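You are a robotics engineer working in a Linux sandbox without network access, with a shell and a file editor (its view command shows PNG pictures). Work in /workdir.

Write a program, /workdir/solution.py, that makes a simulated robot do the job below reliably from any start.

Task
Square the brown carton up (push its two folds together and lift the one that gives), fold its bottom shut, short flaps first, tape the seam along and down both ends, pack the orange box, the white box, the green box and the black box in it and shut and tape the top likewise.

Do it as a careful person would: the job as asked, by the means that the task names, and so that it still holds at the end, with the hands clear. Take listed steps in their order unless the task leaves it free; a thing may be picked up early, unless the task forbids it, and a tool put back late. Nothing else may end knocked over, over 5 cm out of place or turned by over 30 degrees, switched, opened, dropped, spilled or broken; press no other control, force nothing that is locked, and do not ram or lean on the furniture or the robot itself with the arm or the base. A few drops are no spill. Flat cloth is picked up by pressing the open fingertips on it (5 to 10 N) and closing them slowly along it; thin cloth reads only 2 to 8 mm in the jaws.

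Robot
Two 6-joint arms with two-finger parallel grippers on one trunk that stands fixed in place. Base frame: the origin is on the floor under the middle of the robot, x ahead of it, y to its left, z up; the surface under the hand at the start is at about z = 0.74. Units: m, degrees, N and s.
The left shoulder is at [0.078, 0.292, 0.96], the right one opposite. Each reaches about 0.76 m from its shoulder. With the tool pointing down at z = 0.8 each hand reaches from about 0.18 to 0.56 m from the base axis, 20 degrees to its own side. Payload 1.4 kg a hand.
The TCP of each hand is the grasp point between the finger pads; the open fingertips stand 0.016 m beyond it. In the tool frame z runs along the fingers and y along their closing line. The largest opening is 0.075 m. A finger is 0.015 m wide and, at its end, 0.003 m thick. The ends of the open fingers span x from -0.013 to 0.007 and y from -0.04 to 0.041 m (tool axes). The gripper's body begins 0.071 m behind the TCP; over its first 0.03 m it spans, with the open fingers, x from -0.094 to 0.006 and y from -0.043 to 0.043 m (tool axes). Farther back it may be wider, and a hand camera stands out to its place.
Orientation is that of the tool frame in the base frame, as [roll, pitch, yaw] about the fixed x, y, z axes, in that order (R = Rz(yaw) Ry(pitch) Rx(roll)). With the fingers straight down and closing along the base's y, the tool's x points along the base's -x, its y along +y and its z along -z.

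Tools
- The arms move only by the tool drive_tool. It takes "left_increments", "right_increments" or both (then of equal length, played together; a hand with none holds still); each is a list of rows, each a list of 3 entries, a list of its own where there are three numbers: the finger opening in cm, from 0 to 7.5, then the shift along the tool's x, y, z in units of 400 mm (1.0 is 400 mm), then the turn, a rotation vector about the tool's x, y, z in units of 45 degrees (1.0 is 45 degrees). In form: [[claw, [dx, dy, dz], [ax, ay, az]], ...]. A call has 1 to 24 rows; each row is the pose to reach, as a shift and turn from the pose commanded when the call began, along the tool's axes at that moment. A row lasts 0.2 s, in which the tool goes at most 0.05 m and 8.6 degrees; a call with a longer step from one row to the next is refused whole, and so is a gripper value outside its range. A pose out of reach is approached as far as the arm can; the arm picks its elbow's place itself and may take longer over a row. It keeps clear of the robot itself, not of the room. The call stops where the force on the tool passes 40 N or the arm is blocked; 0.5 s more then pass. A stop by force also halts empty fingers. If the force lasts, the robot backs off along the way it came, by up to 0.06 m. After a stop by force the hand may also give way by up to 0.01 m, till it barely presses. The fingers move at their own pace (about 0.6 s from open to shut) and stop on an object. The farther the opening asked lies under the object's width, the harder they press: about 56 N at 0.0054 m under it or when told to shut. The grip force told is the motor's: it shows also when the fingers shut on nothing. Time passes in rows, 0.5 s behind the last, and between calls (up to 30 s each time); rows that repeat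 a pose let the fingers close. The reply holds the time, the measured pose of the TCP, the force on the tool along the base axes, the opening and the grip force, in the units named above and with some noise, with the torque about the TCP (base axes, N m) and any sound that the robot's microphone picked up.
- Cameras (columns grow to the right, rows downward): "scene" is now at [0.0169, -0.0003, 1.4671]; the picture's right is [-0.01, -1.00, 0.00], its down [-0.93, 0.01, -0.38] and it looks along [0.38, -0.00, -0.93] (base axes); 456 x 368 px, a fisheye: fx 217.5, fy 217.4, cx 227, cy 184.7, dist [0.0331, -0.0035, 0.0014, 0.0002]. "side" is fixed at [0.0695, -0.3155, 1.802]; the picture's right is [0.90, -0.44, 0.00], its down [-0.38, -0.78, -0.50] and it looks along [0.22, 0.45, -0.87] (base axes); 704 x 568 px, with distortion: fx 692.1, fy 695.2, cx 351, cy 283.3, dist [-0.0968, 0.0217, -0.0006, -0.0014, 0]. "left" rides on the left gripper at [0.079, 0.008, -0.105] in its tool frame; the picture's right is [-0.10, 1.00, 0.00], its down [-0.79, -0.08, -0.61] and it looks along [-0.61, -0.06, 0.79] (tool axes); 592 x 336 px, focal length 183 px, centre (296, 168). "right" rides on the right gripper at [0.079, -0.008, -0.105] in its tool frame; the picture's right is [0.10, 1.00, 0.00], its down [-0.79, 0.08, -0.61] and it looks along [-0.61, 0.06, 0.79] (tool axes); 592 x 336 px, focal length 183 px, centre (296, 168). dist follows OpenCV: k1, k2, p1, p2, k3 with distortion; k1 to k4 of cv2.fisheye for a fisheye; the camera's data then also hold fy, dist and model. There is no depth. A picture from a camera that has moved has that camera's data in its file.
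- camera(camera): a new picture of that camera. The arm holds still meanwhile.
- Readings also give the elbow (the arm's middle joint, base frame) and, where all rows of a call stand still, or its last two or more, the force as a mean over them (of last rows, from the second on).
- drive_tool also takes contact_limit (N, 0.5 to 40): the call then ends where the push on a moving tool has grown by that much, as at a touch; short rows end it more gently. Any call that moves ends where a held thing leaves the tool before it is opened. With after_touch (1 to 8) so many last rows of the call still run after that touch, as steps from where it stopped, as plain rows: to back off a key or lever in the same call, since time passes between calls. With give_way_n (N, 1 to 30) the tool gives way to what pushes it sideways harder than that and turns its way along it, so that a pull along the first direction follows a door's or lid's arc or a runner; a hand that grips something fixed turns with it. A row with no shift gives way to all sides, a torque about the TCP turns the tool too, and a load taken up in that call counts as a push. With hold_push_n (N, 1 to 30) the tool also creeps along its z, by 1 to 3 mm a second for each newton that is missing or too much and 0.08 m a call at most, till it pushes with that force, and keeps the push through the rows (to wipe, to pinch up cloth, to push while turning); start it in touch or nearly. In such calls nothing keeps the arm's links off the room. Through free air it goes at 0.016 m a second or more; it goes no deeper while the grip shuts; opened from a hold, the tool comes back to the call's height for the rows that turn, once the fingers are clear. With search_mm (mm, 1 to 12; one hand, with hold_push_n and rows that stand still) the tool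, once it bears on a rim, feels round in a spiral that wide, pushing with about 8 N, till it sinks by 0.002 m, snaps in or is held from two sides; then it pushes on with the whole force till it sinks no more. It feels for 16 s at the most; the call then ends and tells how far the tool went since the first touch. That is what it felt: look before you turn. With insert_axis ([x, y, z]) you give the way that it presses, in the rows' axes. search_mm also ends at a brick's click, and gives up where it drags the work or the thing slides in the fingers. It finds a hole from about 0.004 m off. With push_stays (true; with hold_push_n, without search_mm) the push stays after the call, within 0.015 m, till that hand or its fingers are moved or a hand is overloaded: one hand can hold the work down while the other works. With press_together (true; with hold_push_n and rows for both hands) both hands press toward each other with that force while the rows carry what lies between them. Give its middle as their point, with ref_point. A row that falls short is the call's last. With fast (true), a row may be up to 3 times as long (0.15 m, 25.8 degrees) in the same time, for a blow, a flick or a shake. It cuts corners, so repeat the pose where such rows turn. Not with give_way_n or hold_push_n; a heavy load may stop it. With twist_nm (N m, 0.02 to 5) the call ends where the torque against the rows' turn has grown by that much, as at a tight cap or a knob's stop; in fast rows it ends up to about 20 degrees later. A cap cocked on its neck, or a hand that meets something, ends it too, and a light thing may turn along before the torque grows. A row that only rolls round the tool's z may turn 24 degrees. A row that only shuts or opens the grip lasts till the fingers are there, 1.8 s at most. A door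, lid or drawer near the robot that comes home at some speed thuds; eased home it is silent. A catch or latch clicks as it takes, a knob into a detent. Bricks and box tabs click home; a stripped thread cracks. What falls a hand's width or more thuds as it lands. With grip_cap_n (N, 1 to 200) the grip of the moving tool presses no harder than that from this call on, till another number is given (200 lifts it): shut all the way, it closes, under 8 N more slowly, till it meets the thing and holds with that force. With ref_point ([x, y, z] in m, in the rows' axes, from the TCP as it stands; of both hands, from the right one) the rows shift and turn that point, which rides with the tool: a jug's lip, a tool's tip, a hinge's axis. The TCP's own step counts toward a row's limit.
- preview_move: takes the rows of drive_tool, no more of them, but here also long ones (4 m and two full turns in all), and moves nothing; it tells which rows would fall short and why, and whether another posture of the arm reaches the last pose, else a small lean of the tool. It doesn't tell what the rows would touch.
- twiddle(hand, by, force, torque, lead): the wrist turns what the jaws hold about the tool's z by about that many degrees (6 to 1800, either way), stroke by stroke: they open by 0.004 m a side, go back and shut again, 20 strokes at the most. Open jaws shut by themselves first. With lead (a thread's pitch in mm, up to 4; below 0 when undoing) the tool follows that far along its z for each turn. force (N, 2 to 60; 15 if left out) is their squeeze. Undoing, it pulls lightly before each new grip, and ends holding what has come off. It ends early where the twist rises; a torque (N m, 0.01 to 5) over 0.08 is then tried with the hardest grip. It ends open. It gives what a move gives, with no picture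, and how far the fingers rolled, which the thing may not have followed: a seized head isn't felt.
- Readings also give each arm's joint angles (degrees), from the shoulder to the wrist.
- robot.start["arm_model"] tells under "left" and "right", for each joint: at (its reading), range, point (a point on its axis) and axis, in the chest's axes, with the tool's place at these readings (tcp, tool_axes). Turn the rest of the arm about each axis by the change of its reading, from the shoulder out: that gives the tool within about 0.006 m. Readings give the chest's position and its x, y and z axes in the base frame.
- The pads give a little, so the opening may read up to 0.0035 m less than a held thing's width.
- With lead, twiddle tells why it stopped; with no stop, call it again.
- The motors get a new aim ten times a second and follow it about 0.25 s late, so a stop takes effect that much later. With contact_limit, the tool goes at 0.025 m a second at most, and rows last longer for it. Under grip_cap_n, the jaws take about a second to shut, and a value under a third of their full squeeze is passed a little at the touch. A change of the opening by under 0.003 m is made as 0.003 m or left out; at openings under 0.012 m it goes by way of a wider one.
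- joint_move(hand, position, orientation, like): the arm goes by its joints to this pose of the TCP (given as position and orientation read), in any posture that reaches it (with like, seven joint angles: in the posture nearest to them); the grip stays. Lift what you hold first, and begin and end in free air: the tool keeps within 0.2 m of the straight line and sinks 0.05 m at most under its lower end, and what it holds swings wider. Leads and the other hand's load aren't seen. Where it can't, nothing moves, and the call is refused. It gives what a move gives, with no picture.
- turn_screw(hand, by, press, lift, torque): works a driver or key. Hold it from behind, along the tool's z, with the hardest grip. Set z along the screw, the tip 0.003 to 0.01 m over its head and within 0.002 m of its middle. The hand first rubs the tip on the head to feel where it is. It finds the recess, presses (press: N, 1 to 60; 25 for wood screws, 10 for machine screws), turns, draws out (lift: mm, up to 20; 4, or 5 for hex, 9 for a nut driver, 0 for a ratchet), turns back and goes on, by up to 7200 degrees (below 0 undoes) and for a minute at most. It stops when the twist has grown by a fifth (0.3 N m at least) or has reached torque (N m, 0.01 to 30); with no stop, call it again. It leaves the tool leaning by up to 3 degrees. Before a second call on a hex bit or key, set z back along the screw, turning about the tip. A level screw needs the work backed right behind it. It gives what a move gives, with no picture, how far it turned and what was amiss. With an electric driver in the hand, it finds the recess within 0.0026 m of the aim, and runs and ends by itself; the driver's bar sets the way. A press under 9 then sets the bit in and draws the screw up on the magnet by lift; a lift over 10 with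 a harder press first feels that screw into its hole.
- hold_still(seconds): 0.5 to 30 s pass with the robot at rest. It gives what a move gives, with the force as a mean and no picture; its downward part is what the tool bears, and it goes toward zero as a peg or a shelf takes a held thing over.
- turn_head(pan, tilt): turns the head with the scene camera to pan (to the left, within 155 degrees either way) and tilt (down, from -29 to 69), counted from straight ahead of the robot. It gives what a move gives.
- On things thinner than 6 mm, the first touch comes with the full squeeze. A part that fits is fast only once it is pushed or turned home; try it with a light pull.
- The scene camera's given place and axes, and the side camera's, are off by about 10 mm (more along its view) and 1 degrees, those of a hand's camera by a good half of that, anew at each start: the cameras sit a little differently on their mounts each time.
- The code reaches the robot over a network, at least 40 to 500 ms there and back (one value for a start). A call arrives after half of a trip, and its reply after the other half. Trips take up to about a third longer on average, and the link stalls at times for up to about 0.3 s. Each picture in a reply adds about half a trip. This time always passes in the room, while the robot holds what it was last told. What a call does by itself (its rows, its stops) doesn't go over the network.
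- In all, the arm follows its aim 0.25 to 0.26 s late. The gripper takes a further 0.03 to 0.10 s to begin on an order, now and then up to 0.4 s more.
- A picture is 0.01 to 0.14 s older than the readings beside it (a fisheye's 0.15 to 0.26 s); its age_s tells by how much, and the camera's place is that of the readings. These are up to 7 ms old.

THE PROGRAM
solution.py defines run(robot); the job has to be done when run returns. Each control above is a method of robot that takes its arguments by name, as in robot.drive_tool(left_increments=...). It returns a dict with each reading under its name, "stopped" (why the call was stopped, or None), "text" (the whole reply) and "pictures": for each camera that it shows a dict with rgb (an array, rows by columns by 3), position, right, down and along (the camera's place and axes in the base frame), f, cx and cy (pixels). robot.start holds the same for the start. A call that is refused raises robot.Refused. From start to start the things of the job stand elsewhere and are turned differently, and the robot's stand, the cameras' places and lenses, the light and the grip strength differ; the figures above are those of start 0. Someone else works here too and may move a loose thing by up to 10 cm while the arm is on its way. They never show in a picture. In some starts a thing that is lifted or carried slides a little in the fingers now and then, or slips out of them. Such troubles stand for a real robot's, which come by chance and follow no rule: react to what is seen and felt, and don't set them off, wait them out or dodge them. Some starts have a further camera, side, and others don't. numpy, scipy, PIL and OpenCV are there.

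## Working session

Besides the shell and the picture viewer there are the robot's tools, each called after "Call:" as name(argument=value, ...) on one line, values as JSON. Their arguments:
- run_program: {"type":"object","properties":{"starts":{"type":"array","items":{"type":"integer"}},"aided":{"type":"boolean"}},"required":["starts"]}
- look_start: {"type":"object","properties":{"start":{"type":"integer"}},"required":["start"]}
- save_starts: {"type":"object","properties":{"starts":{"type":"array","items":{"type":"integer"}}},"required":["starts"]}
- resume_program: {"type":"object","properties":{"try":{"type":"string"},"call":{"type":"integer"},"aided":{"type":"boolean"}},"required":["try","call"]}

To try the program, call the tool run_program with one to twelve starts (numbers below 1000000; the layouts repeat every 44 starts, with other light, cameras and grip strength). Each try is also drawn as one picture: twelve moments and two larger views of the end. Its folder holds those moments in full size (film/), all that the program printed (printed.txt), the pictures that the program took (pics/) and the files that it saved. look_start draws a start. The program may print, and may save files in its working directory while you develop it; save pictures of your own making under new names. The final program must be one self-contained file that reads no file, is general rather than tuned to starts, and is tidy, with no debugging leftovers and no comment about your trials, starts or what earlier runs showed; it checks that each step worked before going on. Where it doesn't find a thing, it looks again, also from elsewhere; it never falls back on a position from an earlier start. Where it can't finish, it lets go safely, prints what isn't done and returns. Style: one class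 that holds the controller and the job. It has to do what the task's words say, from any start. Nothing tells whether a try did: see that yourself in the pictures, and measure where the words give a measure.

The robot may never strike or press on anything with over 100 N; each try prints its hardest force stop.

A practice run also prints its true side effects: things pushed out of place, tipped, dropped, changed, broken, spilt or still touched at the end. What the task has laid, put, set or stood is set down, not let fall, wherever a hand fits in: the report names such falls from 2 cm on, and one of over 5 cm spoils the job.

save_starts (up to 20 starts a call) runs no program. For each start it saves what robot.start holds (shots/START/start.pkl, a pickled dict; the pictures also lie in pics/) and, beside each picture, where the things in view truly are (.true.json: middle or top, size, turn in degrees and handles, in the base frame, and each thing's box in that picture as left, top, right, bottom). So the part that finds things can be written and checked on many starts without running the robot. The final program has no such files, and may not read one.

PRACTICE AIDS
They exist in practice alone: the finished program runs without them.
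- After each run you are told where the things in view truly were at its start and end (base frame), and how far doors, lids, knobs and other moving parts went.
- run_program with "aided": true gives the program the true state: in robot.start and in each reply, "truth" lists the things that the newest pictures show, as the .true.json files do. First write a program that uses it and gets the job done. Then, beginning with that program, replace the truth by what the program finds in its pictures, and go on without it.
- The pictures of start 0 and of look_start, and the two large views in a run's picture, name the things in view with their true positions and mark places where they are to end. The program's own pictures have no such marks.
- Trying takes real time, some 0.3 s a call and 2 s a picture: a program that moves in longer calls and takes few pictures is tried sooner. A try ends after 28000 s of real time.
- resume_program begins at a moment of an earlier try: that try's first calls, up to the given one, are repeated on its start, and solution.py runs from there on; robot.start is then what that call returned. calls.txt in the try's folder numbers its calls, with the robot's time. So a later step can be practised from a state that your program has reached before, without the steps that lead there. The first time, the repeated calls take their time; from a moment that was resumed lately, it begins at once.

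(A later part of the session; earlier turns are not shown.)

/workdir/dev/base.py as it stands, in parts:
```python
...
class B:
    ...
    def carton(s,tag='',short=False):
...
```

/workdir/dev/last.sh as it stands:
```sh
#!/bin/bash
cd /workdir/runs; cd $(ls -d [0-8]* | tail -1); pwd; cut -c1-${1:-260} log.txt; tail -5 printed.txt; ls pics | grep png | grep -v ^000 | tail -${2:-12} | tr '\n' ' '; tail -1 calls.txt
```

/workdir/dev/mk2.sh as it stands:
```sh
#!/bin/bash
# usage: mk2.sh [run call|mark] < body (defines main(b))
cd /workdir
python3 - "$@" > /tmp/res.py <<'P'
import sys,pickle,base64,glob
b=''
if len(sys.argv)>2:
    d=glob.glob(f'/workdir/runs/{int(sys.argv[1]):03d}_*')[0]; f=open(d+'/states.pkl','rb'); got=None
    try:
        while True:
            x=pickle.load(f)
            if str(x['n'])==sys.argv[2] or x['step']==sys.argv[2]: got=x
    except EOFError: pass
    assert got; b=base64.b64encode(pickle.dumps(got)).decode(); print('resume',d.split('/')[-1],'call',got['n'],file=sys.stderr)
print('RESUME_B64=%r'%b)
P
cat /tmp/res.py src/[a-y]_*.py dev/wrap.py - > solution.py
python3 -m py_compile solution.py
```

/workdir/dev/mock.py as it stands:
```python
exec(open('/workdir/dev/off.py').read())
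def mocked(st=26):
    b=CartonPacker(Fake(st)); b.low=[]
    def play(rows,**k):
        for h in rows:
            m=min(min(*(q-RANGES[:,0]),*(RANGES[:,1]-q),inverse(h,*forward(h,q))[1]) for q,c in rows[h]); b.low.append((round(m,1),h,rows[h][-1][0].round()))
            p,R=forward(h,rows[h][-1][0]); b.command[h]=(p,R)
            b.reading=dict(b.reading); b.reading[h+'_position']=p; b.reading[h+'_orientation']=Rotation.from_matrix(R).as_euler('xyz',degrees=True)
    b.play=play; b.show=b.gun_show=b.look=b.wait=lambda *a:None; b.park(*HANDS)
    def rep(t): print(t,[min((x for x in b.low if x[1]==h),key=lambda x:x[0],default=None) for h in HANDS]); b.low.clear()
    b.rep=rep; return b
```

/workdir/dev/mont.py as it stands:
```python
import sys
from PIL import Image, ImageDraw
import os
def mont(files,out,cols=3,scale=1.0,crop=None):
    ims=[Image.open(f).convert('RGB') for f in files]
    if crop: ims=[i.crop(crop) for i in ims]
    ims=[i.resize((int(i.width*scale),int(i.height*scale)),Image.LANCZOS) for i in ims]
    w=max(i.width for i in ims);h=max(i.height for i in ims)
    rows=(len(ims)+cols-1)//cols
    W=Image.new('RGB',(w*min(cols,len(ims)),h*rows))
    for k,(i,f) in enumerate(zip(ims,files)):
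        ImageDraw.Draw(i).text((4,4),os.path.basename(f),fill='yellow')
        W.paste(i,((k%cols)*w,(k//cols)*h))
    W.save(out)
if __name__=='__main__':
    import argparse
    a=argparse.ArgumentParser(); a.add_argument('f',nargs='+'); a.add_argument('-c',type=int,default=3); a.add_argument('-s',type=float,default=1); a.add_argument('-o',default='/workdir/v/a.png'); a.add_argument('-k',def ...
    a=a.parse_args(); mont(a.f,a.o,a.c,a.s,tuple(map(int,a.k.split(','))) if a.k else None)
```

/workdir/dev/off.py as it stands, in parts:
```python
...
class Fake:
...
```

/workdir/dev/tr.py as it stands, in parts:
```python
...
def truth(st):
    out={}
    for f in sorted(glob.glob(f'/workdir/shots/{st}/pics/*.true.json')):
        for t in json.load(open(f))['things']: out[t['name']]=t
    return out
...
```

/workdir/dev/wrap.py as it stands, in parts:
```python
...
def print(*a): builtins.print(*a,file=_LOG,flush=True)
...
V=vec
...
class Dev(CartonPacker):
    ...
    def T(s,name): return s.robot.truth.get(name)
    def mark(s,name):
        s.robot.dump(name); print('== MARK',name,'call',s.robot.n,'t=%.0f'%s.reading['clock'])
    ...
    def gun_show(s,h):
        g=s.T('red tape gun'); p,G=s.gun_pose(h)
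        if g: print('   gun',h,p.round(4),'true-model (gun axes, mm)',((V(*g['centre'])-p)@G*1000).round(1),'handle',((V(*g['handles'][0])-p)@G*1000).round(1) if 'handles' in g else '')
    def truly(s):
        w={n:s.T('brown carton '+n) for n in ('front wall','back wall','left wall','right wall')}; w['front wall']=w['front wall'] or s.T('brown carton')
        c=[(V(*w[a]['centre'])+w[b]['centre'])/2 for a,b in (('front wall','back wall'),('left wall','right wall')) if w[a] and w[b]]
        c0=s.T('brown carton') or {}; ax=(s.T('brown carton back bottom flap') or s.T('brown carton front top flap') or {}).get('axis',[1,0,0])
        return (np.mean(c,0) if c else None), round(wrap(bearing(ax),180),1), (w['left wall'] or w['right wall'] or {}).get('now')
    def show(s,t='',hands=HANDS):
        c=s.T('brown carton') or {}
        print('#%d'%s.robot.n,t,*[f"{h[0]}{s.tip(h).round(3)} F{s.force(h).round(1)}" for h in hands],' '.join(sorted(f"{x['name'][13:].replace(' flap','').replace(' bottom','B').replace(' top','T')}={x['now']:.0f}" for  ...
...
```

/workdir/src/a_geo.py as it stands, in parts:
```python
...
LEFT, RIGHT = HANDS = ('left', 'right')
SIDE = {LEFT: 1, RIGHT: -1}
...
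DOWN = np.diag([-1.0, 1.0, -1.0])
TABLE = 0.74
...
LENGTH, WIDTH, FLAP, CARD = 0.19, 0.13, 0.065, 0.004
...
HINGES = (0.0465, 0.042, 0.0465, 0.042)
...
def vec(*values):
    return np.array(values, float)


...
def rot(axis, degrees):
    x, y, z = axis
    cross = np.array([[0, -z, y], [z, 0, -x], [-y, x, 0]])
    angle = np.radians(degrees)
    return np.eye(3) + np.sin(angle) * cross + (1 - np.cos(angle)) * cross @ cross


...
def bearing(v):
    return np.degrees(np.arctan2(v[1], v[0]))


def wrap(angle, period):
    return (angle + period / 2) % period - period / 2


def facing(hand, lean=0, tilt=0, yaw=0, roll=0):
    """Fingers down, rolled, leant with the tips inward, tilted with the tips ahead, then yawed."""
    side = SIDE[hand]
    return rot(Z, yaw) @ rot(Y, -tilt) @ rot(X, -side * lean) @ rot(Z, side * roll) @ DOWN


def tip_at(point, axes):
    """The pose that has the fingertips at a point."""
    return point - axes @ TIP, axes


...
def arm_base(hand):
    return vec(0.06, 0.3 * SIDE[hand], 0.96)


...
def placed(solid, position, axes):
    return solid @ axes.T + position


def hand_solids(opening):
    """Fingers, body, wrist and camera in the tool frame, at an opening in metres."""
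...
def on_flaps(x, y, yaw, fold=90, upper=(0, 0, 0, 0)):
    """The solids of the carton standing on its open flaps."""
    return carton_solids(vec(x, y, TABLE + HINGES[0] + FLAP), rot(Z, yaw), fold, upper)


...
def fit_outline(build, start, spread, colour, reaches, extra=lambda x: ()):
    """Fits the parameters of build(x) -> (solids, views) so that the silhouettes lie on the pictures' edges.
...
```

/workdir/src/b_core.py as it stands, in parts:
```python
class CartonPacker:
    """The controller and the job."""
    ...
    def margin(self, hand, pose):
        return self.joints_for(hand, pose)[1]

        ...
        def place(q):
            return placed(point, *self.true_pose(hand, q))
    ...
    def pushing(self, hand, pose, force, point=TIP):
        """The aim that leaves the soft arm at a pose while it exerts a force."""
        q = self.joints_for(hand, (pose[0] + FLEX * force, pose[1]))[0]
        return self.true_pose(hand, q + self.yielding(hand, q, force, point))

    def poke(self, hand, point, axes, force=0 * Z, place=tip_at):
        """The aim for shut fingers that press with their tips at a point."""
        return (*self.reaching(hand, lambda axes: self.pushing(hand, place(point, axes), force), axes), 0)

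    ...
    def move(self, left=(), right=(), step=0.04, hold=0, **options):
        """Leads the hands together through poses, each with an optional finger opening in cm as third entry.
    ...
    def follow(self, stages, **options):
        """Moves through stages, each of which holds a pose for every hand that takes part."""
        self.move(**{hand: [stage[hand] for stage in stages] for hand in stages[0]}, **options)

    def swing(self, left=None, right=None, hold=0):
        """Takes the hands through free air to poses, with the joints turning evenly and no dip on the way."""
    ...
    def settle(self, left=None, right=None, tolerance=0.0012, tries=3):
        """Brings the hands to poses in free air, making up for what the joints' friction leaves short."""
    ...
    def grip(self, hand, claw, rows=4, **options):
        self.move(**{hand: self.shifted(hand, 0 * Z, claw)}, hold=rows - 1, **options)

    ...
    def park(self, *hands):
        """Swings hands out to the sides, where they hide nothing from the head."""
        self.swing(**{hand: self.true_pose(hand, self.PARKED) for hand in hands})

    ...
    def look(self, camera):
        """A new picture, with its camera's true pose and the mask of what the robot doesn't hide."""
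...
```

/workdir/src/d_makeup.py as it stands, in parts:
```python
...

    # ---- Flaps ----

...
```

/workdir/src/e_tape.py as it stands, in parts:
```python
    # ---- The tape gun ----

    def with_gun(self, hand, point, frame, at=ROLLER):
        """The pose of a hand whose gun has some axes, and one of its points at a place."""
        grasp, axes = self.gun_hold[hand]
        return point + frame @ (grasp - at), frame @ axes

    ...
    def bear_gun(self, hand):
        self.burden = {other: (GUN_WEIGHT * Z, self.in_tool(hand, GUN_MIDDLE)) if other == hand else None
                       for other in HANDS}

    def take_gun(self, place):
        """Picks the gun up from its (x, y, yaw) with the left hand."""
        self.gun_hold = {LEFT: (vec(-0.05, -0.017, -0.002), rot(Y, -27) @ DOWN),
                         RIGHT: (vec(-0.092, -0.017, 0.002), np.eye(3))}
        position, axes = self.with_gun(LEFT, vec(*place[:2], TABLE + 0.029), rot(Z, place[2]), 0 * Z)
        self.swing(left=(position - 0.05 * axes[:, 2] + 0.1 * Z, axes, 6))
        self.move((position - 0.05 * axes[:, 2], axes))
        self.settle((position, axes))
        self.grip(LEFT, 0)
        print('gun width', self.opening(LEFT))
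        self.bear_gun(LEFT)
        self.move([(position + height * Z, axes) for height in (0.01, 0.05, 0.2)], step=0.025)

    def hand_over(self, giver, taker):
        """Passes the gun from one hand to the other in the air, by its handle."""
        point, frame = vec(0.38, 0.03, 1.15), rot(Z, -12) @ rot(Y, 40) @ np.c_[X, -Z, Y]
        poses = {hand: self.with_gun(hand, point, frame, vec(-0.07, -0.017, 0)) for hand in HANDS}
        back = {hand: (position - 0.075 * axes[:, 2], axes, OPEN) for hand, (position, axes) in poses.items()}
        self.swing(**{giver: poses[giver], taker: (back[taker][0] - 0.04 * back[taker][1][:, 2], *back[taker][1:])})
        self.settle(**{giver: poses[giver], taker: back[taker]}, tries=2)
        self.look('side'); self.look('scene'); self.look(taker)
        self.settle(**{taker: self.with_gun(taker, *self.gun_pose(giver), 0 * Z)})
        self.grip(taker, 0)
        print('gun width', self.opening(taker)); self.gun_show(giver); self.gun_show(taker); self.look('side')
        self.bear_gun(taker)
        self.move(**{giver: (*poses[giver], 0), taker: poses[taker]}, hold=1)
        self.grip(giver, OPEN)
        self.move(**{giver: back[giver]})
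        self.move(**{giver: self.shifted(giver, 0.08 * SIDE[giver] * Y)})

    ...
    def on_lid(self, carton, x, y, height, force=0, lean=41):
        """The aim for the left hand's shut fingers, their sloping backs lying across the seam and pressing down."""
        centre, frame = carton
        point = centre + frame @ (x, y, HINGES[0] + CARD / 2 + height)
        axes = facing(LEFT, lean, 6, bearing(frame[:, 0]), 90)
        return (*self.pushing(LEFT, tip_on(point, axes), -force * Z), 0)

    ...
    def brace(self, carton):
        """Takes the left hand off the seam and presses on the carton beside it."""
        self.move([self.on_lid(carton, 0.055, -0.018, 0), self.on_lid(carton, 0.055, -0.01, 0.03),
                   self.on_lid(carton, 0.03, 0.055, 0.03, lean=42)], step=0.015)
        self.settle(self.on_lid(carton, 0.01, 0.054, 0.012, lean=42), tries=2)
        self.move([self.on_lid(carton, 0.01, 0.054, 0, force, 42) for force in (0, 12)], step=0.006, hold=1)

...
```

```bash
cd /workdir && dev/last.sh 200 20
```

```text
/workdir/runs/051_start26
#132  l[ 0.436 -0.036  0.898] F[-3.5 -0.4 12.8] r[ 0.269 -0.036  1.224] F[ 0.6  0.3 -3.7] backB=87 frontB=91 leftB=101 right wall=90 rightB=100 [0.371, -0.055, 0.851] -23.0 90
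[  0.4      0.0117 -22.9086  90.1251  90.2671  89.4638] [[243 151]] (array([0.3977, 0.0063, 0.851 ]), np.float64(-23.0), 90.0)
== MARK held call 132 t=296
#136 heard rip
#136 [-0.1074  0.0014  0.002 ] -0.0001 [-3.6 -2.4 -5.5]
#137 [-0.1044  0.0019  0.0031] -0.0009 [-5.  -1.7 -6.3]
#138 heard rip
#138 [-0.1017  0.0083  0.0161] -0.0021 [-4.6 -0.4 -7.9]
#139 [-0.0997  0.0065  0.0277] -0.007 [-5.4  1.1 -5.6]
#140 [-0.0988  0.0031  0.0375] -0.0109 [-4.1  1.4 -6.2]
#141 heard rip
#141 [-0.0982  0.0022  0.0463] -0.0128 [-4.1  0.8 -6.9]
#142 [-0.101  -0.0015  0.0504] -0.0141 [-2.7  1.2 -5.1]
#143 [-0.0986  0.0007  0.0561] -0.0132 [-3.3 -0.9 -4.9]
#144 [-0.0821  0.0042  0.0627] -0.0136 [-0.8 -1.3 -3.3]
#145 heard rip
#145 [-0.0779 -0.0166  0.0579] -0.0162 [0.  0.4 1. ]
#146 [-0.0765 -0.0095  0.057 ] -0.0062 [-1.5 -1.9  2.6]
#147 [-0.0678 -0.0047  0.0573] -0.0006 [-0.9 -1.6  2.7]
#148 heard rip
#148 [-0.056  -0.0028  0.0577] 0.0022 [-1.7 -2.4  2.2]
#149 heard rip
#149 [-0.0416 -0.0012  0.0576] 0.0039 [-2.1 -1.4  3.2]
#149  l[ 0.436 -0.036  0.898] F[-0.9  0.4 12.7] r[0.42  0.025 1.146] F[-2.5 -0.5  3.2] backB=90 frontB=91 leftB=101 right wall=90 rightB=101 [0.372, -0.055, 0.851] -23.0 90
== MARK started call 149 t=321
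#154 brace l[0.429 0.06  0.899] F[-2.3 -0.4 11.3] r[0.42  0.025 1.147] F[-1.5 -0.5  1.4] backB=90 frontB=91 leftB=101 right wall=90 rightB=101 [0.372, -0.055, 0.851] -23.0 90
== MARK braced call 154 t=330
#155 [-0.0326 -0.0014  0.0576] 0.0045 [-2.1 -0.9  2.8]
#156 heard rip
#156 [-0.0115 -0.0005  0.0579] 0.0053 [-2.1 -1.3  1.5]
#157 heard rip
#157 [0.0096 0.0005 0.058 ] 0.0056 [-2.2 -1.8  1.6]
#158 heard rip
#158 [0.0374 0.0015 0.0579] 0.0053 [-3.3 -1.   1.3]
#159 heard rip
#159 [0.0639 0.0033 0.0582] 0.0044 [-4.  -2.3  0.5]
#160 heard rip
#160 [0.0869 0.0034 0.0588] 0.0025 [-1.6 -0.4  2. ]
#161 [0.0934 0.0012 0.0589] 0.0004 [-4.1 -1.7 -0.3]
#162 [0.1134 0.0008 0.0463] -0.0003 [-2.6 -0.6 -3. ]
#163 [ 0.1066 -0.0028  0.0467] -0.0008 [-2.1 -2.3 -5.1]
#164 heard rip
#164 [ 0.103  -0.0036  0.0485] 0.0009 [ 2.4 -0.8 -3.6]
#165 [ 0.1016 -0.0034  0.0343] 0.0031 [ 4.8 -0.5 -3.4]
#166 heard rip
#166 [ 0.1013 -0.0014  0.0179] 0.0052 [ 4.3 -0.6 -2.7]
#167 heard rip
#167 [ 0.101  -0.0005  0.0027] 0.006 [ 5.4 -0.9 -1. ]
#168  l[0.429 0.06  0.899] F[-2.3  0.5 13.4] r[ 0.633 -0.064  1.051] F[ 4.6 -2.9 -1. ] backB=91 frontB=91 leftB=101 right wall=90 rightB=101 [0.371, -0.056, 0.854] -23.0 91
   gun right [ 0.5478 -0.0519  0.9915] true-model (gun axes, mm) [-2.1 -8.8 -0.1] handle [-95.8 -24.1  -2.9]
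== MARK down call 168 t=352
#169  l[0.429 0.06  0.899] F[-1.4  0.2 12.4] r[ 0.648 -0.075  1.054] F[-5.6  0.  -4.1] backB=91 frontB=91 leftB=101 right wall=90 rightB=101 [0.371, -0.056, 0.854] -23.0 91
#170 (0.14, 0.0) l[0.429 0.06  0.899] F[-0.9  0.  13.1] r[ 0.64  -0.071  1.067] F[ 3.9 -0.4 -4.5] backB=91 frontB=91 leftB=101 right wall=90 rightB=101 [0.371, -0.056, 0.854] -23.0 91
#171 (0.15, 0.02) l[0.429 0.06  0.899] F[-1.5  1.  13.9] r[ 0.615 -0.06   1.106] F[ 5.7  0.1 -4.2] backB=91 frontB=91 leftB=101 right wall=90 rightB=101 [0.371, -0.056, 0.854] -23.0 91
#172 (0.16, 0.05) l[0.429 0.06  0.899] F[-2.1  0.4 13. ] r[ 0.586 -0.048  1.146] F[ 4.  -0.4 -3.4] backB=90 frontB=91 leftB=101 right wall=90 rightB=101 [0.371, -0.056, 0.854] -23.0 91
#173 heard snap
#173 (0.16, 0.09) l[0.429 0.06  0.899] F[-1.3  0.  13.8] r[ 0.565 -0.038  1.188] F[ 0.   0.1 -5.5] backB=90 frontB=91 leftB=101 right wall=90 rightB=101 [0.371, -0.056, 0.854] -23.0 91
#174 (0.14, 0.13) l[0.429 0.06  0.899] F[-1.3  0.1 13.1] r[ 0.546 -0.031  1.228] F[ 1.  -1.1 -6.2] backB=90 frontB=91 leftB=101 right wall=90 rightB=101 [0.371, -0.056, 0.854] -23.0 91
== MARK cut call 175 t=361
#176  l[0.441 0.075 0.95 ] F[-0.1 -0.8 -0.4] r[ 0.547 -0.031  1.228] F[-0.1 -0.3 -5.8] backB=90 frontB=91 leftB=101 right wall=90 rightB=100 [0.367, -0.064, 0.851] -23.0 90
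#179  l[0.167 0.526 0.996] F[0.3 1.2 0.8] r[ 0.323 -0.207  1.248] F[ 0.8  0.3 -2.7] backB=90 frontB=91 leftB=101 rightB=100 [0.367, -0.064, 0.851] -23.0 90
== MARK clear call 179 t=367
159_right.png 165_left.png 205_side.png 212_side.png 215_side.png 216_scene.png 179 367.5 s camera
```

```bash
cd /workdir/runs/051_start26/pics && python3 /workdir/dev/mont.py 212_side.png 215_side.png -c 2 -s 2 -k 290,170,600,410 -o /workdir/v/b.png; python3 /workdir/dev/mont.py 216_scene.png -c 1 -s 4 -k 160,130,310,250 -o /workdir/v/c.png; cd /workdir/v; python3 ../dev/mont.py b.png c.png -c 1
```

```text
(no output)
```

View /workdir/v/a.png

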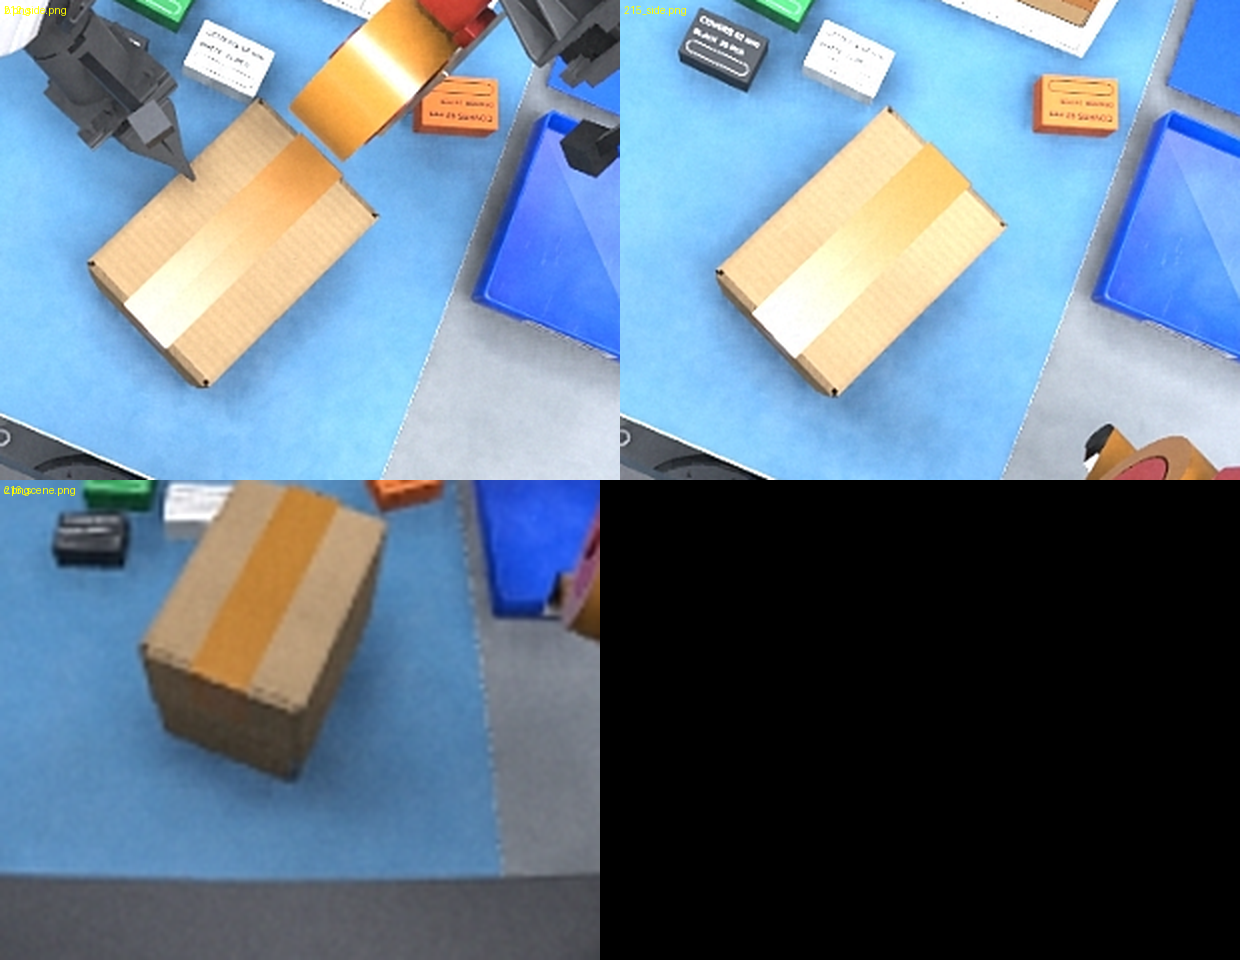

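```bash
cd /workdir
python3 - <<'E'
s=open('/workdir/src/d_makeup.py').read()
i=s.index("    # ---- Flaps ----")
s=s[:i]+'''    def turn_over(self, carton):
        """Takes the carton between the hands by its long walls and turns it end over end onto its taped bottom."""
        centre, frame = carton
        across, above = frame[:, 1], 0.06

        def stage(height, turn=0, gap=0, force=0):
            middle, half = centre * (1, 1, 0) + (TABLE + height) * Z, WIDTH / 2 + CARD + gap
            axes = frame @ rot(Y, turn) @ np.c_[-X, Z, Y]
            bearing_up = 0.06 * force * Z
            return {LEFT: self.poke(LEFT, middle + (half + 0.001) * across, facing(LEFT, 60, 10, bearing(frame[:, 0]) + 10),
                                    bearing_up - force * across),
                    RIGHT: (*self.pushing(RIGHT, tip_at(middle - half * across, axes), bearing_up + force * across), 5)}
        start = centre[2] + HINGES[0] + CARD / 2 - above - TABLE
        self.swing(**stage(start + 0.1, gap=0.05))
        self.move(**stage(start, gap=0.03))
        self.settle(**stage(start, gap=0.008))
        self.follow([stage(start, force=force) for force in (1, 4, 8)], step=0.004, hold=1)
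        self.show('squeezed')
        self.follow([stage(height, force=8) for height in (start + 0.02, 0.17)], step=0.012)
        self.show('lifted'); self.look('side')
        for part in ((15, 30, 45, 60, 75, 90), (105, 120, 135, 150, 165, 180)):
            self.follow([stage(0.17, turn, force=8) for turn in part], step=0.012)
            self.show(part[-1]); self.look('side')
        self.follow([stage(above + 0.02, 180, force=8)], step=0.012)
        self.follow([stage(above - 0.008, 180, force=8)], step=0.004, hold=1)
        self.show('down'); self.look('side')
        self.follow([stage(above - 0.003, 180, force=2), stage(above, 180, gap=0.01), stage(above + 0.01, 180, gap=0.05)], step=0.008)
        self.follow([stage(0.22, 180, gap=0.06)])

'''+s[i:]
open('/workdir/src/d_makeup.py','w').write(s)
s=open('/workdir/src/e_tape.py').read()
s=s.replace("self.on_lid(carton, 0.03, 0.055, 0.03, lean=42)","self.on_lid(carton, 0.03, 0.045, 0.03, lean=43)").replace("0.01, 0.054, 0.012, lean=42","0.01, 0.045, 0.012, lean=43").replace("0.01, 0.054, 0, force, 42","0.01, 0.045, 0, force, 43")
open('/workdir/src/e_tape.py','w').write(s)
E
cat > /tmp/m.py <<'E'
exec(open('/workdir/dev/mock.py').read())
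for x,y in ((0.39,0),(0.37,-0.05),(0.41,0.04),(0.37,0.04),(0.41,-0.05)):
    b=mocked(); c=(vec(x,y,0.851),rot(Z,-26)); b.lower=lambda *a:True; b.low.clear()
    b.turn_over(c); 
    if y==0: print(*[(float(m),q) for m,h,q in b.low if h==RIGHT],sep='\n')
    b.rep('flip')
E
python3 /tmp/m.py | sed 's/np.float64//g'
```

```text
(-12.4, array([   3.,   29.,  162., -100.,   29.,   90.]))
(-35.3, array([   7.,   64.,  150., -123.,   33.,   90.]))
(-31.8, array([  11.,   62.,  147., -120.,   37.,   90.]))
(-31.3, array([  13.,   62.,  146., -118.,   40.,   90.]))
(-28.9, array([  13.,   40.,  153., -104.,   40.,   90.]))
(-62.0, array([  19.,   56.,  156., -121.,   45.,  180.]))
(-54.5, array([  28.,   43.,  166., -120.,   52.,  -90.]))
(-51.0, array([  28.,   75.,  153., -139.,   52.,  -90.]))
(-52.8, array([  28.,   82.,  148., -141.,   52.,  -90.]))
(-64.8, array([  17.,   87.,  156., -153.,   43.,  -90.]))
(-63.4, array([  14.,   17.,  179., -107.,   40.,  -90.]))
flip [((6.2), 'left', array([  5.,  47.,  60.,  82.,  29., -23.])), ((-64.8), 'right', array([  17.,   87.,  156., -153.,   43.,  -90.]))]
flip [((18.5), 'left', array([13., 40., 76., 60., 30., -6.])), ((-75.8), 'right', array([  -5.,   21.,  185., -115.,   21.,  -90.]))]
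flip [((6.3), 'left', array([  0.,  49.,  60.,  82.,  29., -32.])), ((-62.0), 'right', array([  26.,   53.,  149., -112.,   52.,  180.]))]
flip [((6.6), 'left', array([ -1.,  40.,  72.,  81.,  29., -35.])), ((-65.5), 'right', array([  32.,   87.,  156., -153.,   58.,  -90.]))]
flip [((9.5), 'left', array([ 11.,  53.,  48.,  78.,  29., -11.])), ((-62.0), 'right', array([   6.,   55.,  154., -119.,   32.,  180.]))]
```

```bash
cd /workdir && python3 - <<'E'
s=open('/workdir/src/d_makeup.py').read()
i=s.index("    def turn_over"); j=s.index("    # ---- Flaps ----")
s=s[:i]+'''    def turn_over(self, carton, spot):
        """Pinches the long walls off centre, lifts till the carton swings round, and rolls it onto its bottom."""
        back, above = 0.045, 0.078
        half, height = LENGTH / 2 + CARD, 2 * HINGES[0] + CARD / 2 + FLAP

        def stage(place, x, z, gap=0, force=0):
            frame = rot(Z, place[2])
            return {hand: self.poke(hand, vec(*place[:2], TABLE) + frame @ (x, side * (WIDTH / 2 + 0.008 + gap), z),
                                    facing(hand, 42, 15, place[2] + 20 * side), frame @ (0, -side * force, 0.06 * force))
                    for hand, side in SIDE.items()}
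        start = vec(*carton[0][:2], bearing(carton[1][:, 0]))
        self.swing(**stage(start, -back, 0.2, 0.04))
        self.move(**stage(start, -back, height - above, 0.025))
        self.settle(**stage(start, -back, height - above, 0.008))
        self.follow([stage(start, -back, height - above, force=force) for force in (1, 5)], step=0.004, hold=1)
        self.show('squeezed'); self.look('side')
        radius = np.hypot(half + back, above)
        for x, z in ((-back + 0.01, 0.12), (-back + 0.02, 0.15), (-back + 0.02, radius + 0.015)):
            self.follow([stage(start, x, z, force=5)], step=0.01, hold=1)
            self.show(z); self.look('side')
        self.follow([stage(spot, -half - 0.015, radius + 0.015, force=5)], step=0.015, hold=2)
        self.show('back'); self.look('side')
        for part in np.split(np.linspace(-5, 90 - bearing((half + back, above)), 9), 3):
            self.follow([stage(spot, radius * np.sin(angle) - half, radius * np.cos(angle) - 0.005, force=5)
                         for angle in np.radians(part)], step=0.008, hold=1)
            self.show(part[-1]); self.look('side')
        self.follow([stage(spot, back, above - 0.003, force=1), stage(spot, back, above, 0.012),
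                     stage(spot, back, above + 0.02, 0.04)], step=0.008)
        self.follow([stage(spot, back, 0.22, 0.05)])

'''+s[j:]
open('/workdir/src/d_makeup.py','w').write(s)
s=open('/workdir/src/e_tape.py').read()
s=s.replace('''        self.gun_hold = {LEFT: (vec(-0.05, -0.017, -0.002), rot(Y, -27) @ DOWN),
                         RIGHT: (vec(-0.092, -0.017, 0.002), np.eye(3))}
''','''        self.gun_hold = dict(self.GUN_HOLDS)
''')
s=s.replace('''    # ---- The tape gun ----
''','''    # ---- The tape gun ----

    GUN_HOLDS = {LEFT: (vec(-0.05, -0.017, -0.002), rot(Y, -27) @ DOWN), RIGHT: (vec(-0.092, -0.017, 0.002), np.eye(3))}
''')
s=s.replace('''        point, frame = vec(0.38, 0.03, 1.15)''','''        self.gun_hold[taker] = self.GUN_HOLDS[taker]
        point, frame = vec(0.38, 0.03, 1.15)''')
s=s.replace('''    def hand_over(''','''    def put_gun_back(self, place):
        """Lays the gun down at its (x, y, yaw)."""
        position, axes = self.with_gun(LEFT, vec(*place[:2], TABLE + 0.029), rot(Z, place[2]), 0 * Z)
        self.swing(left=(position + 0.16 * Z, axes))
        self.move((position + 0.04 * Z, axes))
        self.settle((position + 0.018 * Z, axes), tries=2)
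        self.move((position - 0.003 * Z, axes), step=0.004, hold=1)
        self.gun_show(LEFT); self.show()
        self.bear_gun(None)
        self.move((position, axes), hold=2)
        self.gun_show(LEFT); self.show()
        self.grip(LEFT, 6)
        self.move([(position - 0.05 * axes[:, 2], axes), (position - 0.05 * axes[:, 2] + 0.1 * Z, axes)])

    def hand_over(''')
open('/workdir/src/e_tape.py','w').write(s)
E
cat > /tmp/m.py <<'E'
exec(open('/workdir/dev/mock.py').read())
for x,y in ((0.39,0),(0.37,-0.05),(0.41,0.04),(0.37,0.04),(0.41,-0.05)):
    b=mocked(); c=(vec(x,y,0.851),rot(Z,-26)); b.lower=lambda *a:True; b.low.clear()
    b.turn_over(c,vec(x+0.01,y,-26)); 
    b.rep('flip')
E
python3 /tmp/m.py | sed 's/np.float64//g'
dev/mk2.sh 51 clear <<'E'
def fit(b,p,up,n=''):
    v=b.look('scene')
    p,c=fit_outline(lambda x:(on_flaps(*x[:3],90,up),[v]),p[:3],(0.02,0.02,5),'brown',(6,3,2)); print(n,p,c,b.truly())
    b.carton=(V(p[0],p[1],0.851),rot(Z,p[2])); return p
def main(b):
    b.hand_over(RIGHT,LEFT); b.look('scene'); b.look(LEFT); b.gun_show(LEFT); b.park(RIGHT); b.mark('handed')
    b.put_gun_back(b.gun_place); b.park(LEFT); b.look('scene'); print(b.gun_place,b.T('red tape gun')); b.mark('back')
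    p=fit(b,(0.394,-0.003,-23),(90,100,90,100))
    b.turn_over(b.carton,V(0.40,0,-26)); b.park(*HANDS); b.look('scene'); b.look('side'); b.show(); b.mark('over')
E
```

```text
flip [((19.3), 'left', array([  9.,  16., 101.,  45.,  49.,   4.])), ((16.5), 'right', array([ 41.,   0., 159., -22.,  99.,  78.]))]
flip [((19.7), 'left', array([ 18.,  13., 106.,  36.,  52.,  14.])), ((6.6), 'right', array([ 33., -12., 168., -21.,  94.,  72.]))]
flip [((18.9), 'left', array([ 3., 21., 94., 52., 47., -4.])), ((20.7), 'right', array([ 44., -14., 137.,  15., 101.,  80.]))]
flip [((19.0), 'left', array([  3.,  13., 106.,  49.,  47.,  -4.])), ((19.1), 'right', array([ 67.,  -8., 135.,  10., 115.,  99.]))]
flip [((19.5), 'left', array([16., 22., 95., 40., 51., 12.])), ((13.8), 'right', array([ 27.,  -2., 161., -23.,  89.,  67.]))]resume 051_start26 call 179
```

Call:
resume_program(try="051_start26", call=179, aided=true)

```text
start 26: the program ran to its end; ended at 455 s after 56 calls; force stops 0; side effects: none; picture: runs/052_start26/film.png
truly, at the start (base frame, m): orange box middle [0.62, -0.148, 0.757], turned 109.0 degrees; brown carton inside top [0.333, 0.078, 0.808], turned -89.0 degrees; white box middle [0.574, 0.067, 0.757], turned -93.0 degrees; green box middle [0.615, 0.157, 0.757], turned -96.0 degrees; black box middle [0.54, 0.18, 0.757], turned -93.0 degrees; brown carton back bottom flap middle [0.295, -0.052, 0.75], turned to 0.0 degrees (shut 90.0, open 0.0); brown carton back wall middle [0.374, -0.051, 0.75], turned to 178.0 degrees (shut 90.0, open 0.0); brown carton front bottom flap middle [0.294, 0.078, 0.742], turned to 0.0 degrees (shut 90.0, open 0.0); brown carton left bottom flap middle [0.298, 0.108, 0.748], turned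 to 0.0 degrees (shut 90.0, open 0.0); red tape gun middle [0.409, 0.329, 0.769], turned 10.0 degrees; brown carton back top flap middle [0.453, -0.051, 0.75], turned to 0.0 degrees (shut 90.0, open 0.0); brown carton left wall middle [0.373, 0.109, 0.748], turned to 2.0 degrees (shut 90.0, open 0.0); brown carton left top flap middle [0.447, 0.109, 0.748], turned to 0.0 degrees (shut 90.0, open 0.0); brown carton front top flap middle [0.452, 0.079, 0.742], turned to 0.0 degrees (shut 90.0, open 0.0); white guide roller middle [0.405, 0.485, 0.762], turned -90.0 degrees; roll hub middle [0.29, 0.505, 0.756], turned -90.0 degrees
truly, at the end (base frame, m): brown carton middle [0.378, -0.065, 0.787], turned 156.0 degrees; orange box middle [0.62, -0.148, 0.757], turned 109.0 degrees; brown carton inside top [0.406, -0.004, 0.748], turned 156.0 degrees; white box middle [0.574, 0.067, 0.757], turned -93.0 degrees; green box middle [0.615, 0.157, 0.757], turned -96.0 degrees; black box middle [0.54, 0.18, 0.757], turned -93.0 degrees; roll hub middle [0.29, 0.505, 0.756], turned -90.0 degrees; clamp disc middle [0.3, 0.645, 0.747], turned -90.0 degrees; white guide roller middle [0.405, 0.485, 0.762], turned -90.0 degrees; guard film roll middle [0.29, 0.785, 0.755], turned -90.0 degrees; black guide roller middle [0.47, 0.485, 0.762], turned -90.0 degrees; red tape gun middle [0.407, 0.326, 0.769], turned 10.0 degrees
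truly, parts that move: brown carton back bottom flap turns from 90 (shut) to 0 (open) degrees: 0 at the start, 0 to 90.6 on the way, 90.3 at the end; brown carton back wall turns from 90 (shut) to 0 (open) degrees: 178 at the start, 89.8 to 178 on the way, 90.2 at the end; brown carton front bottom flap turns from 90 (shut) to 0 (open) degrees: 0 at the start, 0 to 91.2 on the way, 90.9 at the end; brown carton left bottom flap turns from 90 (shut) to 0 (open) degrees: 0 at the start, 0 to 101.6 on the way, 99 at the end; brown carton back top flap turns from 90 (shut) to 0 (open) degrees: 0 at the start, 0 to 1.3 on the way, 0.8 at the end; brown carton left wall turns from 90 (shut) to 0 (open) degrees: 2 at the start, 2 to 90.2 on the way, 89.8 at the end; brown carton left top flap turns from 90 (shut) to 0 (open) degrees: 0 at the start, 0 to 1.1 on the way, 1 at the end; brown carton front top flap turns from 90 (shut) to 0 (open) degrees: 0 at the start, 0 to 1.1 on the way, 1.1 at the end
```

```bash
cd /workdir && dev/last.sh 220 20
```

```text
/workdir/runs/052_start26
gun width 0.0217
   gun right [0.4234 0.0213 1.0945] true-model (gun axes, mm) [ 0.9 -1.4  0. ] handle [-92.5 -19.4  -1.1]
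   gun left [0.4232 0.0213 1.0959] true-model (gun axes, mm) [ 1.9 -0.5  0.1] handle [-91.5 -18.6  -1.2]
   gun left [0.4236 0.0209 1.0973] true-model (gun axes, mm) [2.5 1.  0.4] handle [-90.2 -18.   -0. ]
== MARK handed call 198 t=394
   gun left [0.4114 0.3284 0.7681] true-model (gun axes, mm) [-2.7 -1.9  1.9] handle [-96.3 -19.8   1.8]
#203  l[0.374 0.304 0.752] F[-0.2 -0.4  1.3] r[ 0.177 -0.522  0.996] F[0.  1.3 0. ] backB=90 leftB=101 [0.367, -0.064, 0.851] -23.0 90
   gun left [0.4088 0.3288 0.7676] true-model (gun axes, mm) [-2.3 -2.5  1.4] handle [-95.8 -20.3   1.5]
#204  l[0.372 0.305 0.752] F[ 2.5 -0.4  0.2] r[ 0.177 -0.522  0.996] F[-0.2  0.8 -1. ] backB=90 leftB=101 [0.367, -0.064, 0.851] -23.0 90
[ 0.409  0.329 10.   ] {'name': 'red tape gun', 'centre': [0.407, 0.326, 0.769], 'size': [0.307, 0.125, 0.058], 'yaw': 10.0, 'tilt': 0, 'foot_top_z': [0.74, 0.798], 'handles': [[0.318, 0.292, 0.769]]}
== MARK back call 208 t=412
 [  0.3953  -0.0023 -23.3538] [[87 78]] (None, np.float64(0.0), None)
#215 squeezed l[0.38  0.082 0.821] F[4.2 7.2 1. ] r[ 0.326 -0.051  0.824] F[-5.4 -7.   0.8] backB=90 frontB=91 leftB=101 rightB=100 [0.368, -0.063, 0.851] -24.0 90
#217 0.12 l[0.392 0.078 0.858] F[ 2.8  4.5 -2. ] r[ 0.339 -0.054  0.862] F[-2.3 -5.3 -2.2] backB=90 frontB=91 leftB=101 right wall=90 rightB=100 [0.387, -0.069, 0.875] -24.0 91
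#219 0.15 l[0.401 0.074 0.888] F[ 1.9  6.7 -2.1] r[ 0.347 -0.057  0.895] F[-1.7 -6.1 -2.3] backB=90 frontB=91 leftB=101 rightB=100 [0.397, -0.074, 0.89] -26.0 93
#221 0.17876812876747417 l[0.401 0.074 0.916] F[ 2.9  6.  -1.4] r[ 0.347 -0.057  0.922] F[-1.9 -4.8 -2. ] backB=90 frontB=91 leftB=99 [0.313, -0.042, 0.869] 160.0 94
#223 back l[0.333 0.117 0.916] F[ 4.7  3.9 -0.8] r[ 0.265 -0.009  0.923] F[-1.8 -3.9 -1.1] backB=90 frontB=91 leftB=99 right wall=90 [0.275, -0.014, 0.864] 167.0 94
#225 11.639267843909163 l[0.369 0.093 0.898] F[-0.7  3.9  1.5] r[ 0.314 -0.039  0.899] F[-4.7 -8.1  2.3] backB=90 frontB=91 leftB=99 right wall=90 [0.314, -0.033, 0.847] 156.0 90
#227 36.59816960977291 l[0.434 0.063 0.874] F[1.1 6.5 3.1] r[ 0.375 -0.066  0.872] F[-1.8 -7.   1.4] backB=90 frontB=91 leftB=99 right wall=90 [0.358, -0.053, 0.832] 156.0 90
#229 61.55707137563665 l[0.467 0.043 0.816] F[-2.   5.2 -0.4] r[ 0.409 -0.086  0.814] F[-3.7 -6.1  0.8] backB=90 frontB=91 leftB=99 right wall=90 rightB=98 [0.376, -0.066, 0.789] 157.0 89
#235  l[0.171 0.531 0.999] F[0.9 1.2 1.1] r[ 0.178 -0.523  0.995] F[ 0.   0.1 -0.8]  [0.378, -0.065, 0.787] 156.0 90
== MARK over call 235 t=454
217_scene.png 222_side.png 223_scene.png 224_left.png 228_side.png 233_scene.png 234_left.png 247_scene.png 248_scene.png 255_side.png 257_side.png 259_side.png 261_side.png 263_side.png 266_side.png 268_side.png 270_side.png 274_scene.png 275_side.png 235 454.7 s camera
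```

```bash
cd /workdir/runs/052_start26/pics && python3 /workdir/dev/mont.py 257_side.png 259_side.png 261_side.png 263_side.png 266_side.png 268_side.png 270_side.png 275_side.png -c 4 -s 1.1 -k 270,170,590,440; cd /workdir
```

```text
(no output)
```

View /workdir/v/a.png

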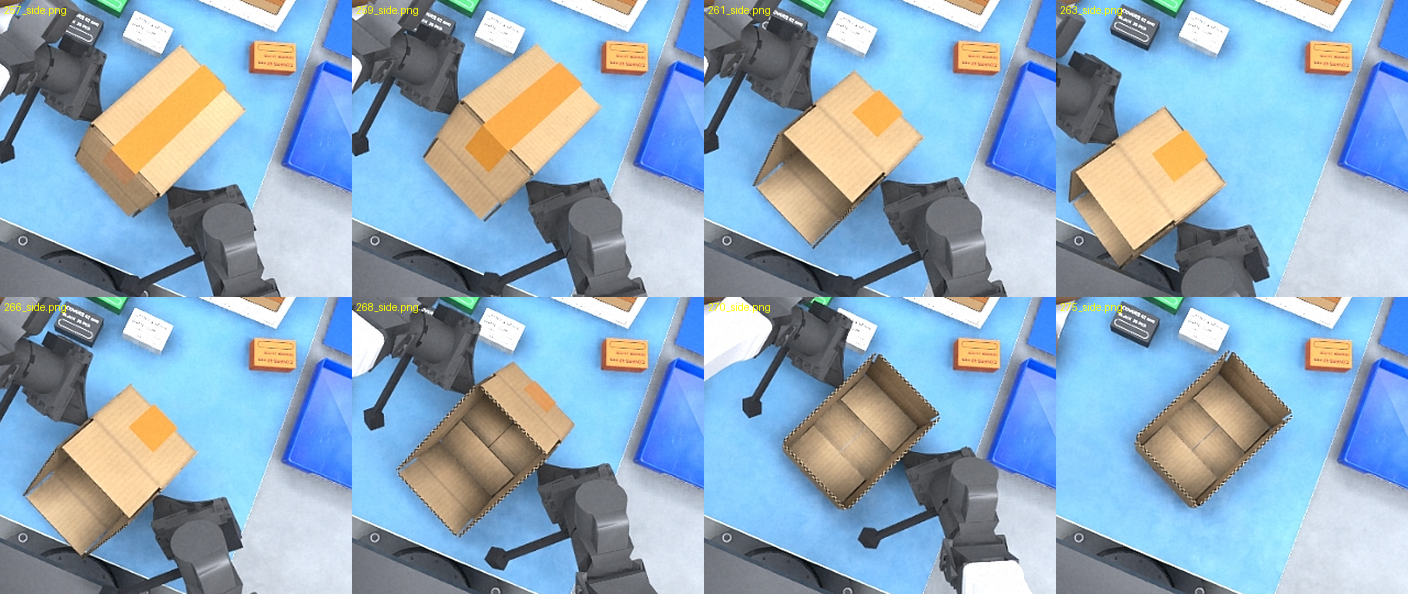

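```bash
cd /workdir && cat dev/tr.py; cat > /tmp/m.py <<'E'
exec(open('/workdir/dev/off.py').read())
b=CartonPacker(Fake(0)); HS=np.concatenate(hand_solids(0.075))
def best(hand,c,yaw,skews=(0,),leans=(0,),need=4):
    out=[]
    for flip in (0,180):
      for sk in skews:
        for ln in leans:
          for tilt in range(-44,49,4):
            ax=rot(Z,yaw+flip+sk)@rot(Y,-tilt)@rot(X,ln)@DOWN
            for off in (0,-0.012,0.012,-0.02,0.02):
              tip=vec(*c[:2],TABLE+0.012)+rot(Z,yaw)@(off,0,0)+0.008*ax[:,2]*(1,1,0)
              pose=tip_at(tip,ax); m=b.margin(hand,pose)
              low=placed(HS,*pose)[:,2].min()-TABLE
              if low>0.001: out.append((min(m,need)-abs(tilt)/100-abs(sk)/30-abs(ln)/20-abs(off)*20,m,tilt,sk,ln,off))
    return max(out)[1:]
for st in range(44):
    T=truth(st); row=[]
    for n in ('orange','white','green','black'):
        t=T.get(n+' box')
        if not t: row.append(n+' ?'); continue
        c=vec(*t['centre']); yaw=t['yaw']+(90 if t['size'][1]>t['size'][0] else 0)
        r={h:best(h,c,yaw) for h in HANDS}; tag=''.join(h[0] for h in HANDS if r[h][0]>=4)
        if not tag:
            r={h:best(h,c,yaw,(0,-15,15,-25,25),(0,-10,10)) for h in HANDS}; h=max(HANDS,key=lambda h:r[h][0]); tag='!%s %.0f %s d%.2f rel%.0f'%(h[0],r[h][0],r[h][1:],np.linalg.norm((c-arm_base(h))[:2]),wrap(yaw-bearing(c-arm_base(h)),180))
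        row.append(tag)
    print(st,row)
E
python3 /tmp/m.py
```

```text
import json,glob,numpy as np
def truth(st):
    out={}
    for f in sorted(glob.glob(f'/workdir/shots/{st}/pics/*.true.json')):
        for t in json.load(open(f))['things']: out[t['name']]=t
    return out
def flat_true(T):
    """centre xy and yaw of the flat carton"""
    if isinstance(T,list): T={t['name']:t for t in T}
    off={'back wall':-0.065,'front wall':0.065,'left wall':0.095,'right wall':-0.095}; out=[]
    for n,o in off.items():
        t=T.get('brown carton '+n)
        if t:
            a=np.array(t['axis']); a=a*np.sign(a[0]); yaw=np.arctan2(a[1],a[0])
            out.append(np.r_[np.array(t['centre'][:2])-o*np.array([-np.sin(yaw),np.cos(yaw)]),np.degrees(yaw)])
    return np.mean(out,0) if out else None
0 ['lr', 'lr', 'lr', 'lr']
1 ['lr', 'lr', 'r', 'lr']
2 ['lr', 'lr', 'l', 'l']
3 ['r', '!r -0 (48, 0, 10, 0.02) d0.71 rel-20', 'l', '!l 2 (48, 25, 10, 0) d0.66 rel-80']
4 ['lr', 'l', 'l', 'l']
5 ['!l 4 (48, 15, 10, 0.012) d0.70 rel-42', 'l', 'lr', '!l 7 (44, 25, 0, 0) d0.63 rel-71']
6 ['r', '!l 5 (48, 15, 10, 0.012) d0.66 rel-66', 'l', '!l 6 (-40, -15, 0, 0) d0.61 rel75']
7 ['r', 'lr', 'r', 'lr']
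8 ['r', 'l', 'lr', '!l -20 (48, 25, 10, -0.02) d0.72 rel-53']
9 ['!r 6 (-36, 0, 10, 0) d0.63 rel66', 'r', 'l', 'r']
10 ['r', 'l', 'lr', 'l']
11 ['r', 'r', '!l 12 (40, 0, 10, 0) d0.63 rel-57', 'lr']
12 ['lr', 'lr', 'l', 'r']
13 ['r', 'lr', 'lr', 'l']
14 ['r', '!l -22 (-36, -25, 10, 0.02) d0.67 rel86', '!r 8 (48, 0, -10, 0) d0.68 rel37', '!l 7 (-8, 0, -10, 0) d0.59 rel-73']
15 ['!r 5 (-36, 0, -10, 0) d0.63 rel-66', 'l', '!l 9 (48, 0, 10, 0) d0.65 rel-55', 'l']
16 ['r', 'lr', 'lr', '!r 12 (48, -25, 0, 0) d0.64 rel69']
17 ['lr', 'lr', 'lr', 'l']
18 ['l', 'r', '!l 4 (-36, 15, -10, 0) d0.63 rel-80', '!l 29 (0, 0, -10, 0) d0.54 rel-87']
19 ['!r 10 (0, 0, -10, 0) d0.57 rel-84', '!r 6 (48, 25, 10, -0.012) d0.69 rel-51', 'l', '!l -2 (48, 25, 10, -0.02) d0.69 rel-66']
20 ['!r 7 (-8, 15, -10, 0) d0.59 rel-82', 'r', 'l', '!l 9 (44, 25, 10, 0) d0.63 rel-88']
21 ['r', 'lr', 'l', 'l']
22 ['r', '!r -25 (-36, 0, 10, 0.02) d0.74 rel38', 'l', 'l']
23 ['lr', 'l', 'l', 'lr']
24 ['l', 'lr', 'l', 'l']
25 ['lr', 'lr', 'r', 'l']
26 ['!r 8 (0, 15, -10, 0) d0.58 rel-86', 'lr', '!l 9 (0, 0, -10, 0) d0.57 rel-82', 'l']
27 ['!l -3 (-36, 25, -10, 0) d0.66 rel-84', 'r', '!r 12 (44, -25, 0, 0) d0.61 rel74', '!l 6 (0, 0, -10, 0) d0.57 rel-84']
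28 ['lr', 'l', '!r -18 (-36, 25, -10, 0.02) d0.67 rel-84', 'l']
29 ['!r 5 (28, 0, -10, 0) d0.58 rel81', 'r', 'l', '!l -37 (-36, 25, -10, 0.02) d0.69 rel-85']
30 ['l', 'lr', 'lr', '!l 5 (-24, 0, -10, 0) d0.61 rel-69']
31 ['r', 'lr', 'l', 'l']
32 ['lr', 'lr', 'lr', 'l']
33 ['lr', 'lr', 'lr', 'l']
34 ['!r 8 (48, 0, -10, 0) d0.64 rel58', '!l 5 (48, 15, 10, -0.012) d0.70 rel-41', '!l 6 (-4, -15, 10, 0) d0.59 rel83', 'l']
35 ['lr', 'lr', 'l', 'l']
36 ['!r 6 (36, 0, -10, 0) d0.62 rel61', 'lr', 'l', 'l']
37 ['r', '!r 12 (48, 25, 0, 0) d0.64 rel-66', '!l 9 (44, 15, 10, 0) d0.64 rel-69', 'r']
38 ['r', '!l 5 (-12, 0, -10, 0) d0.60 rel-65', '!l 5 (40, 25, 0, 0) d0.61 rel-76', 'l']
39 ['r', '!r 9 (48, 0, -10, -0.012) d0.68 rel40', 'lr', '!l 5 (48, 0, 10, 0) d0.62 rel-69']
40 ['lr', 'lr', '!r 11 (48, -25, -10, 0) d0.65 rel78', 'lr']
41 ['r', '!r 10 (40, 0, -10, 0) d0.64 rel51', 'l', '!l 37 (0, 0, 10, 0) d0.53 rel-85']
42 ['r', 'lr', 'lr', '!l 12 (0, 0, 10, 0) d0.57 rel75']
43 ['r', 'l', 'l', 'l']
```

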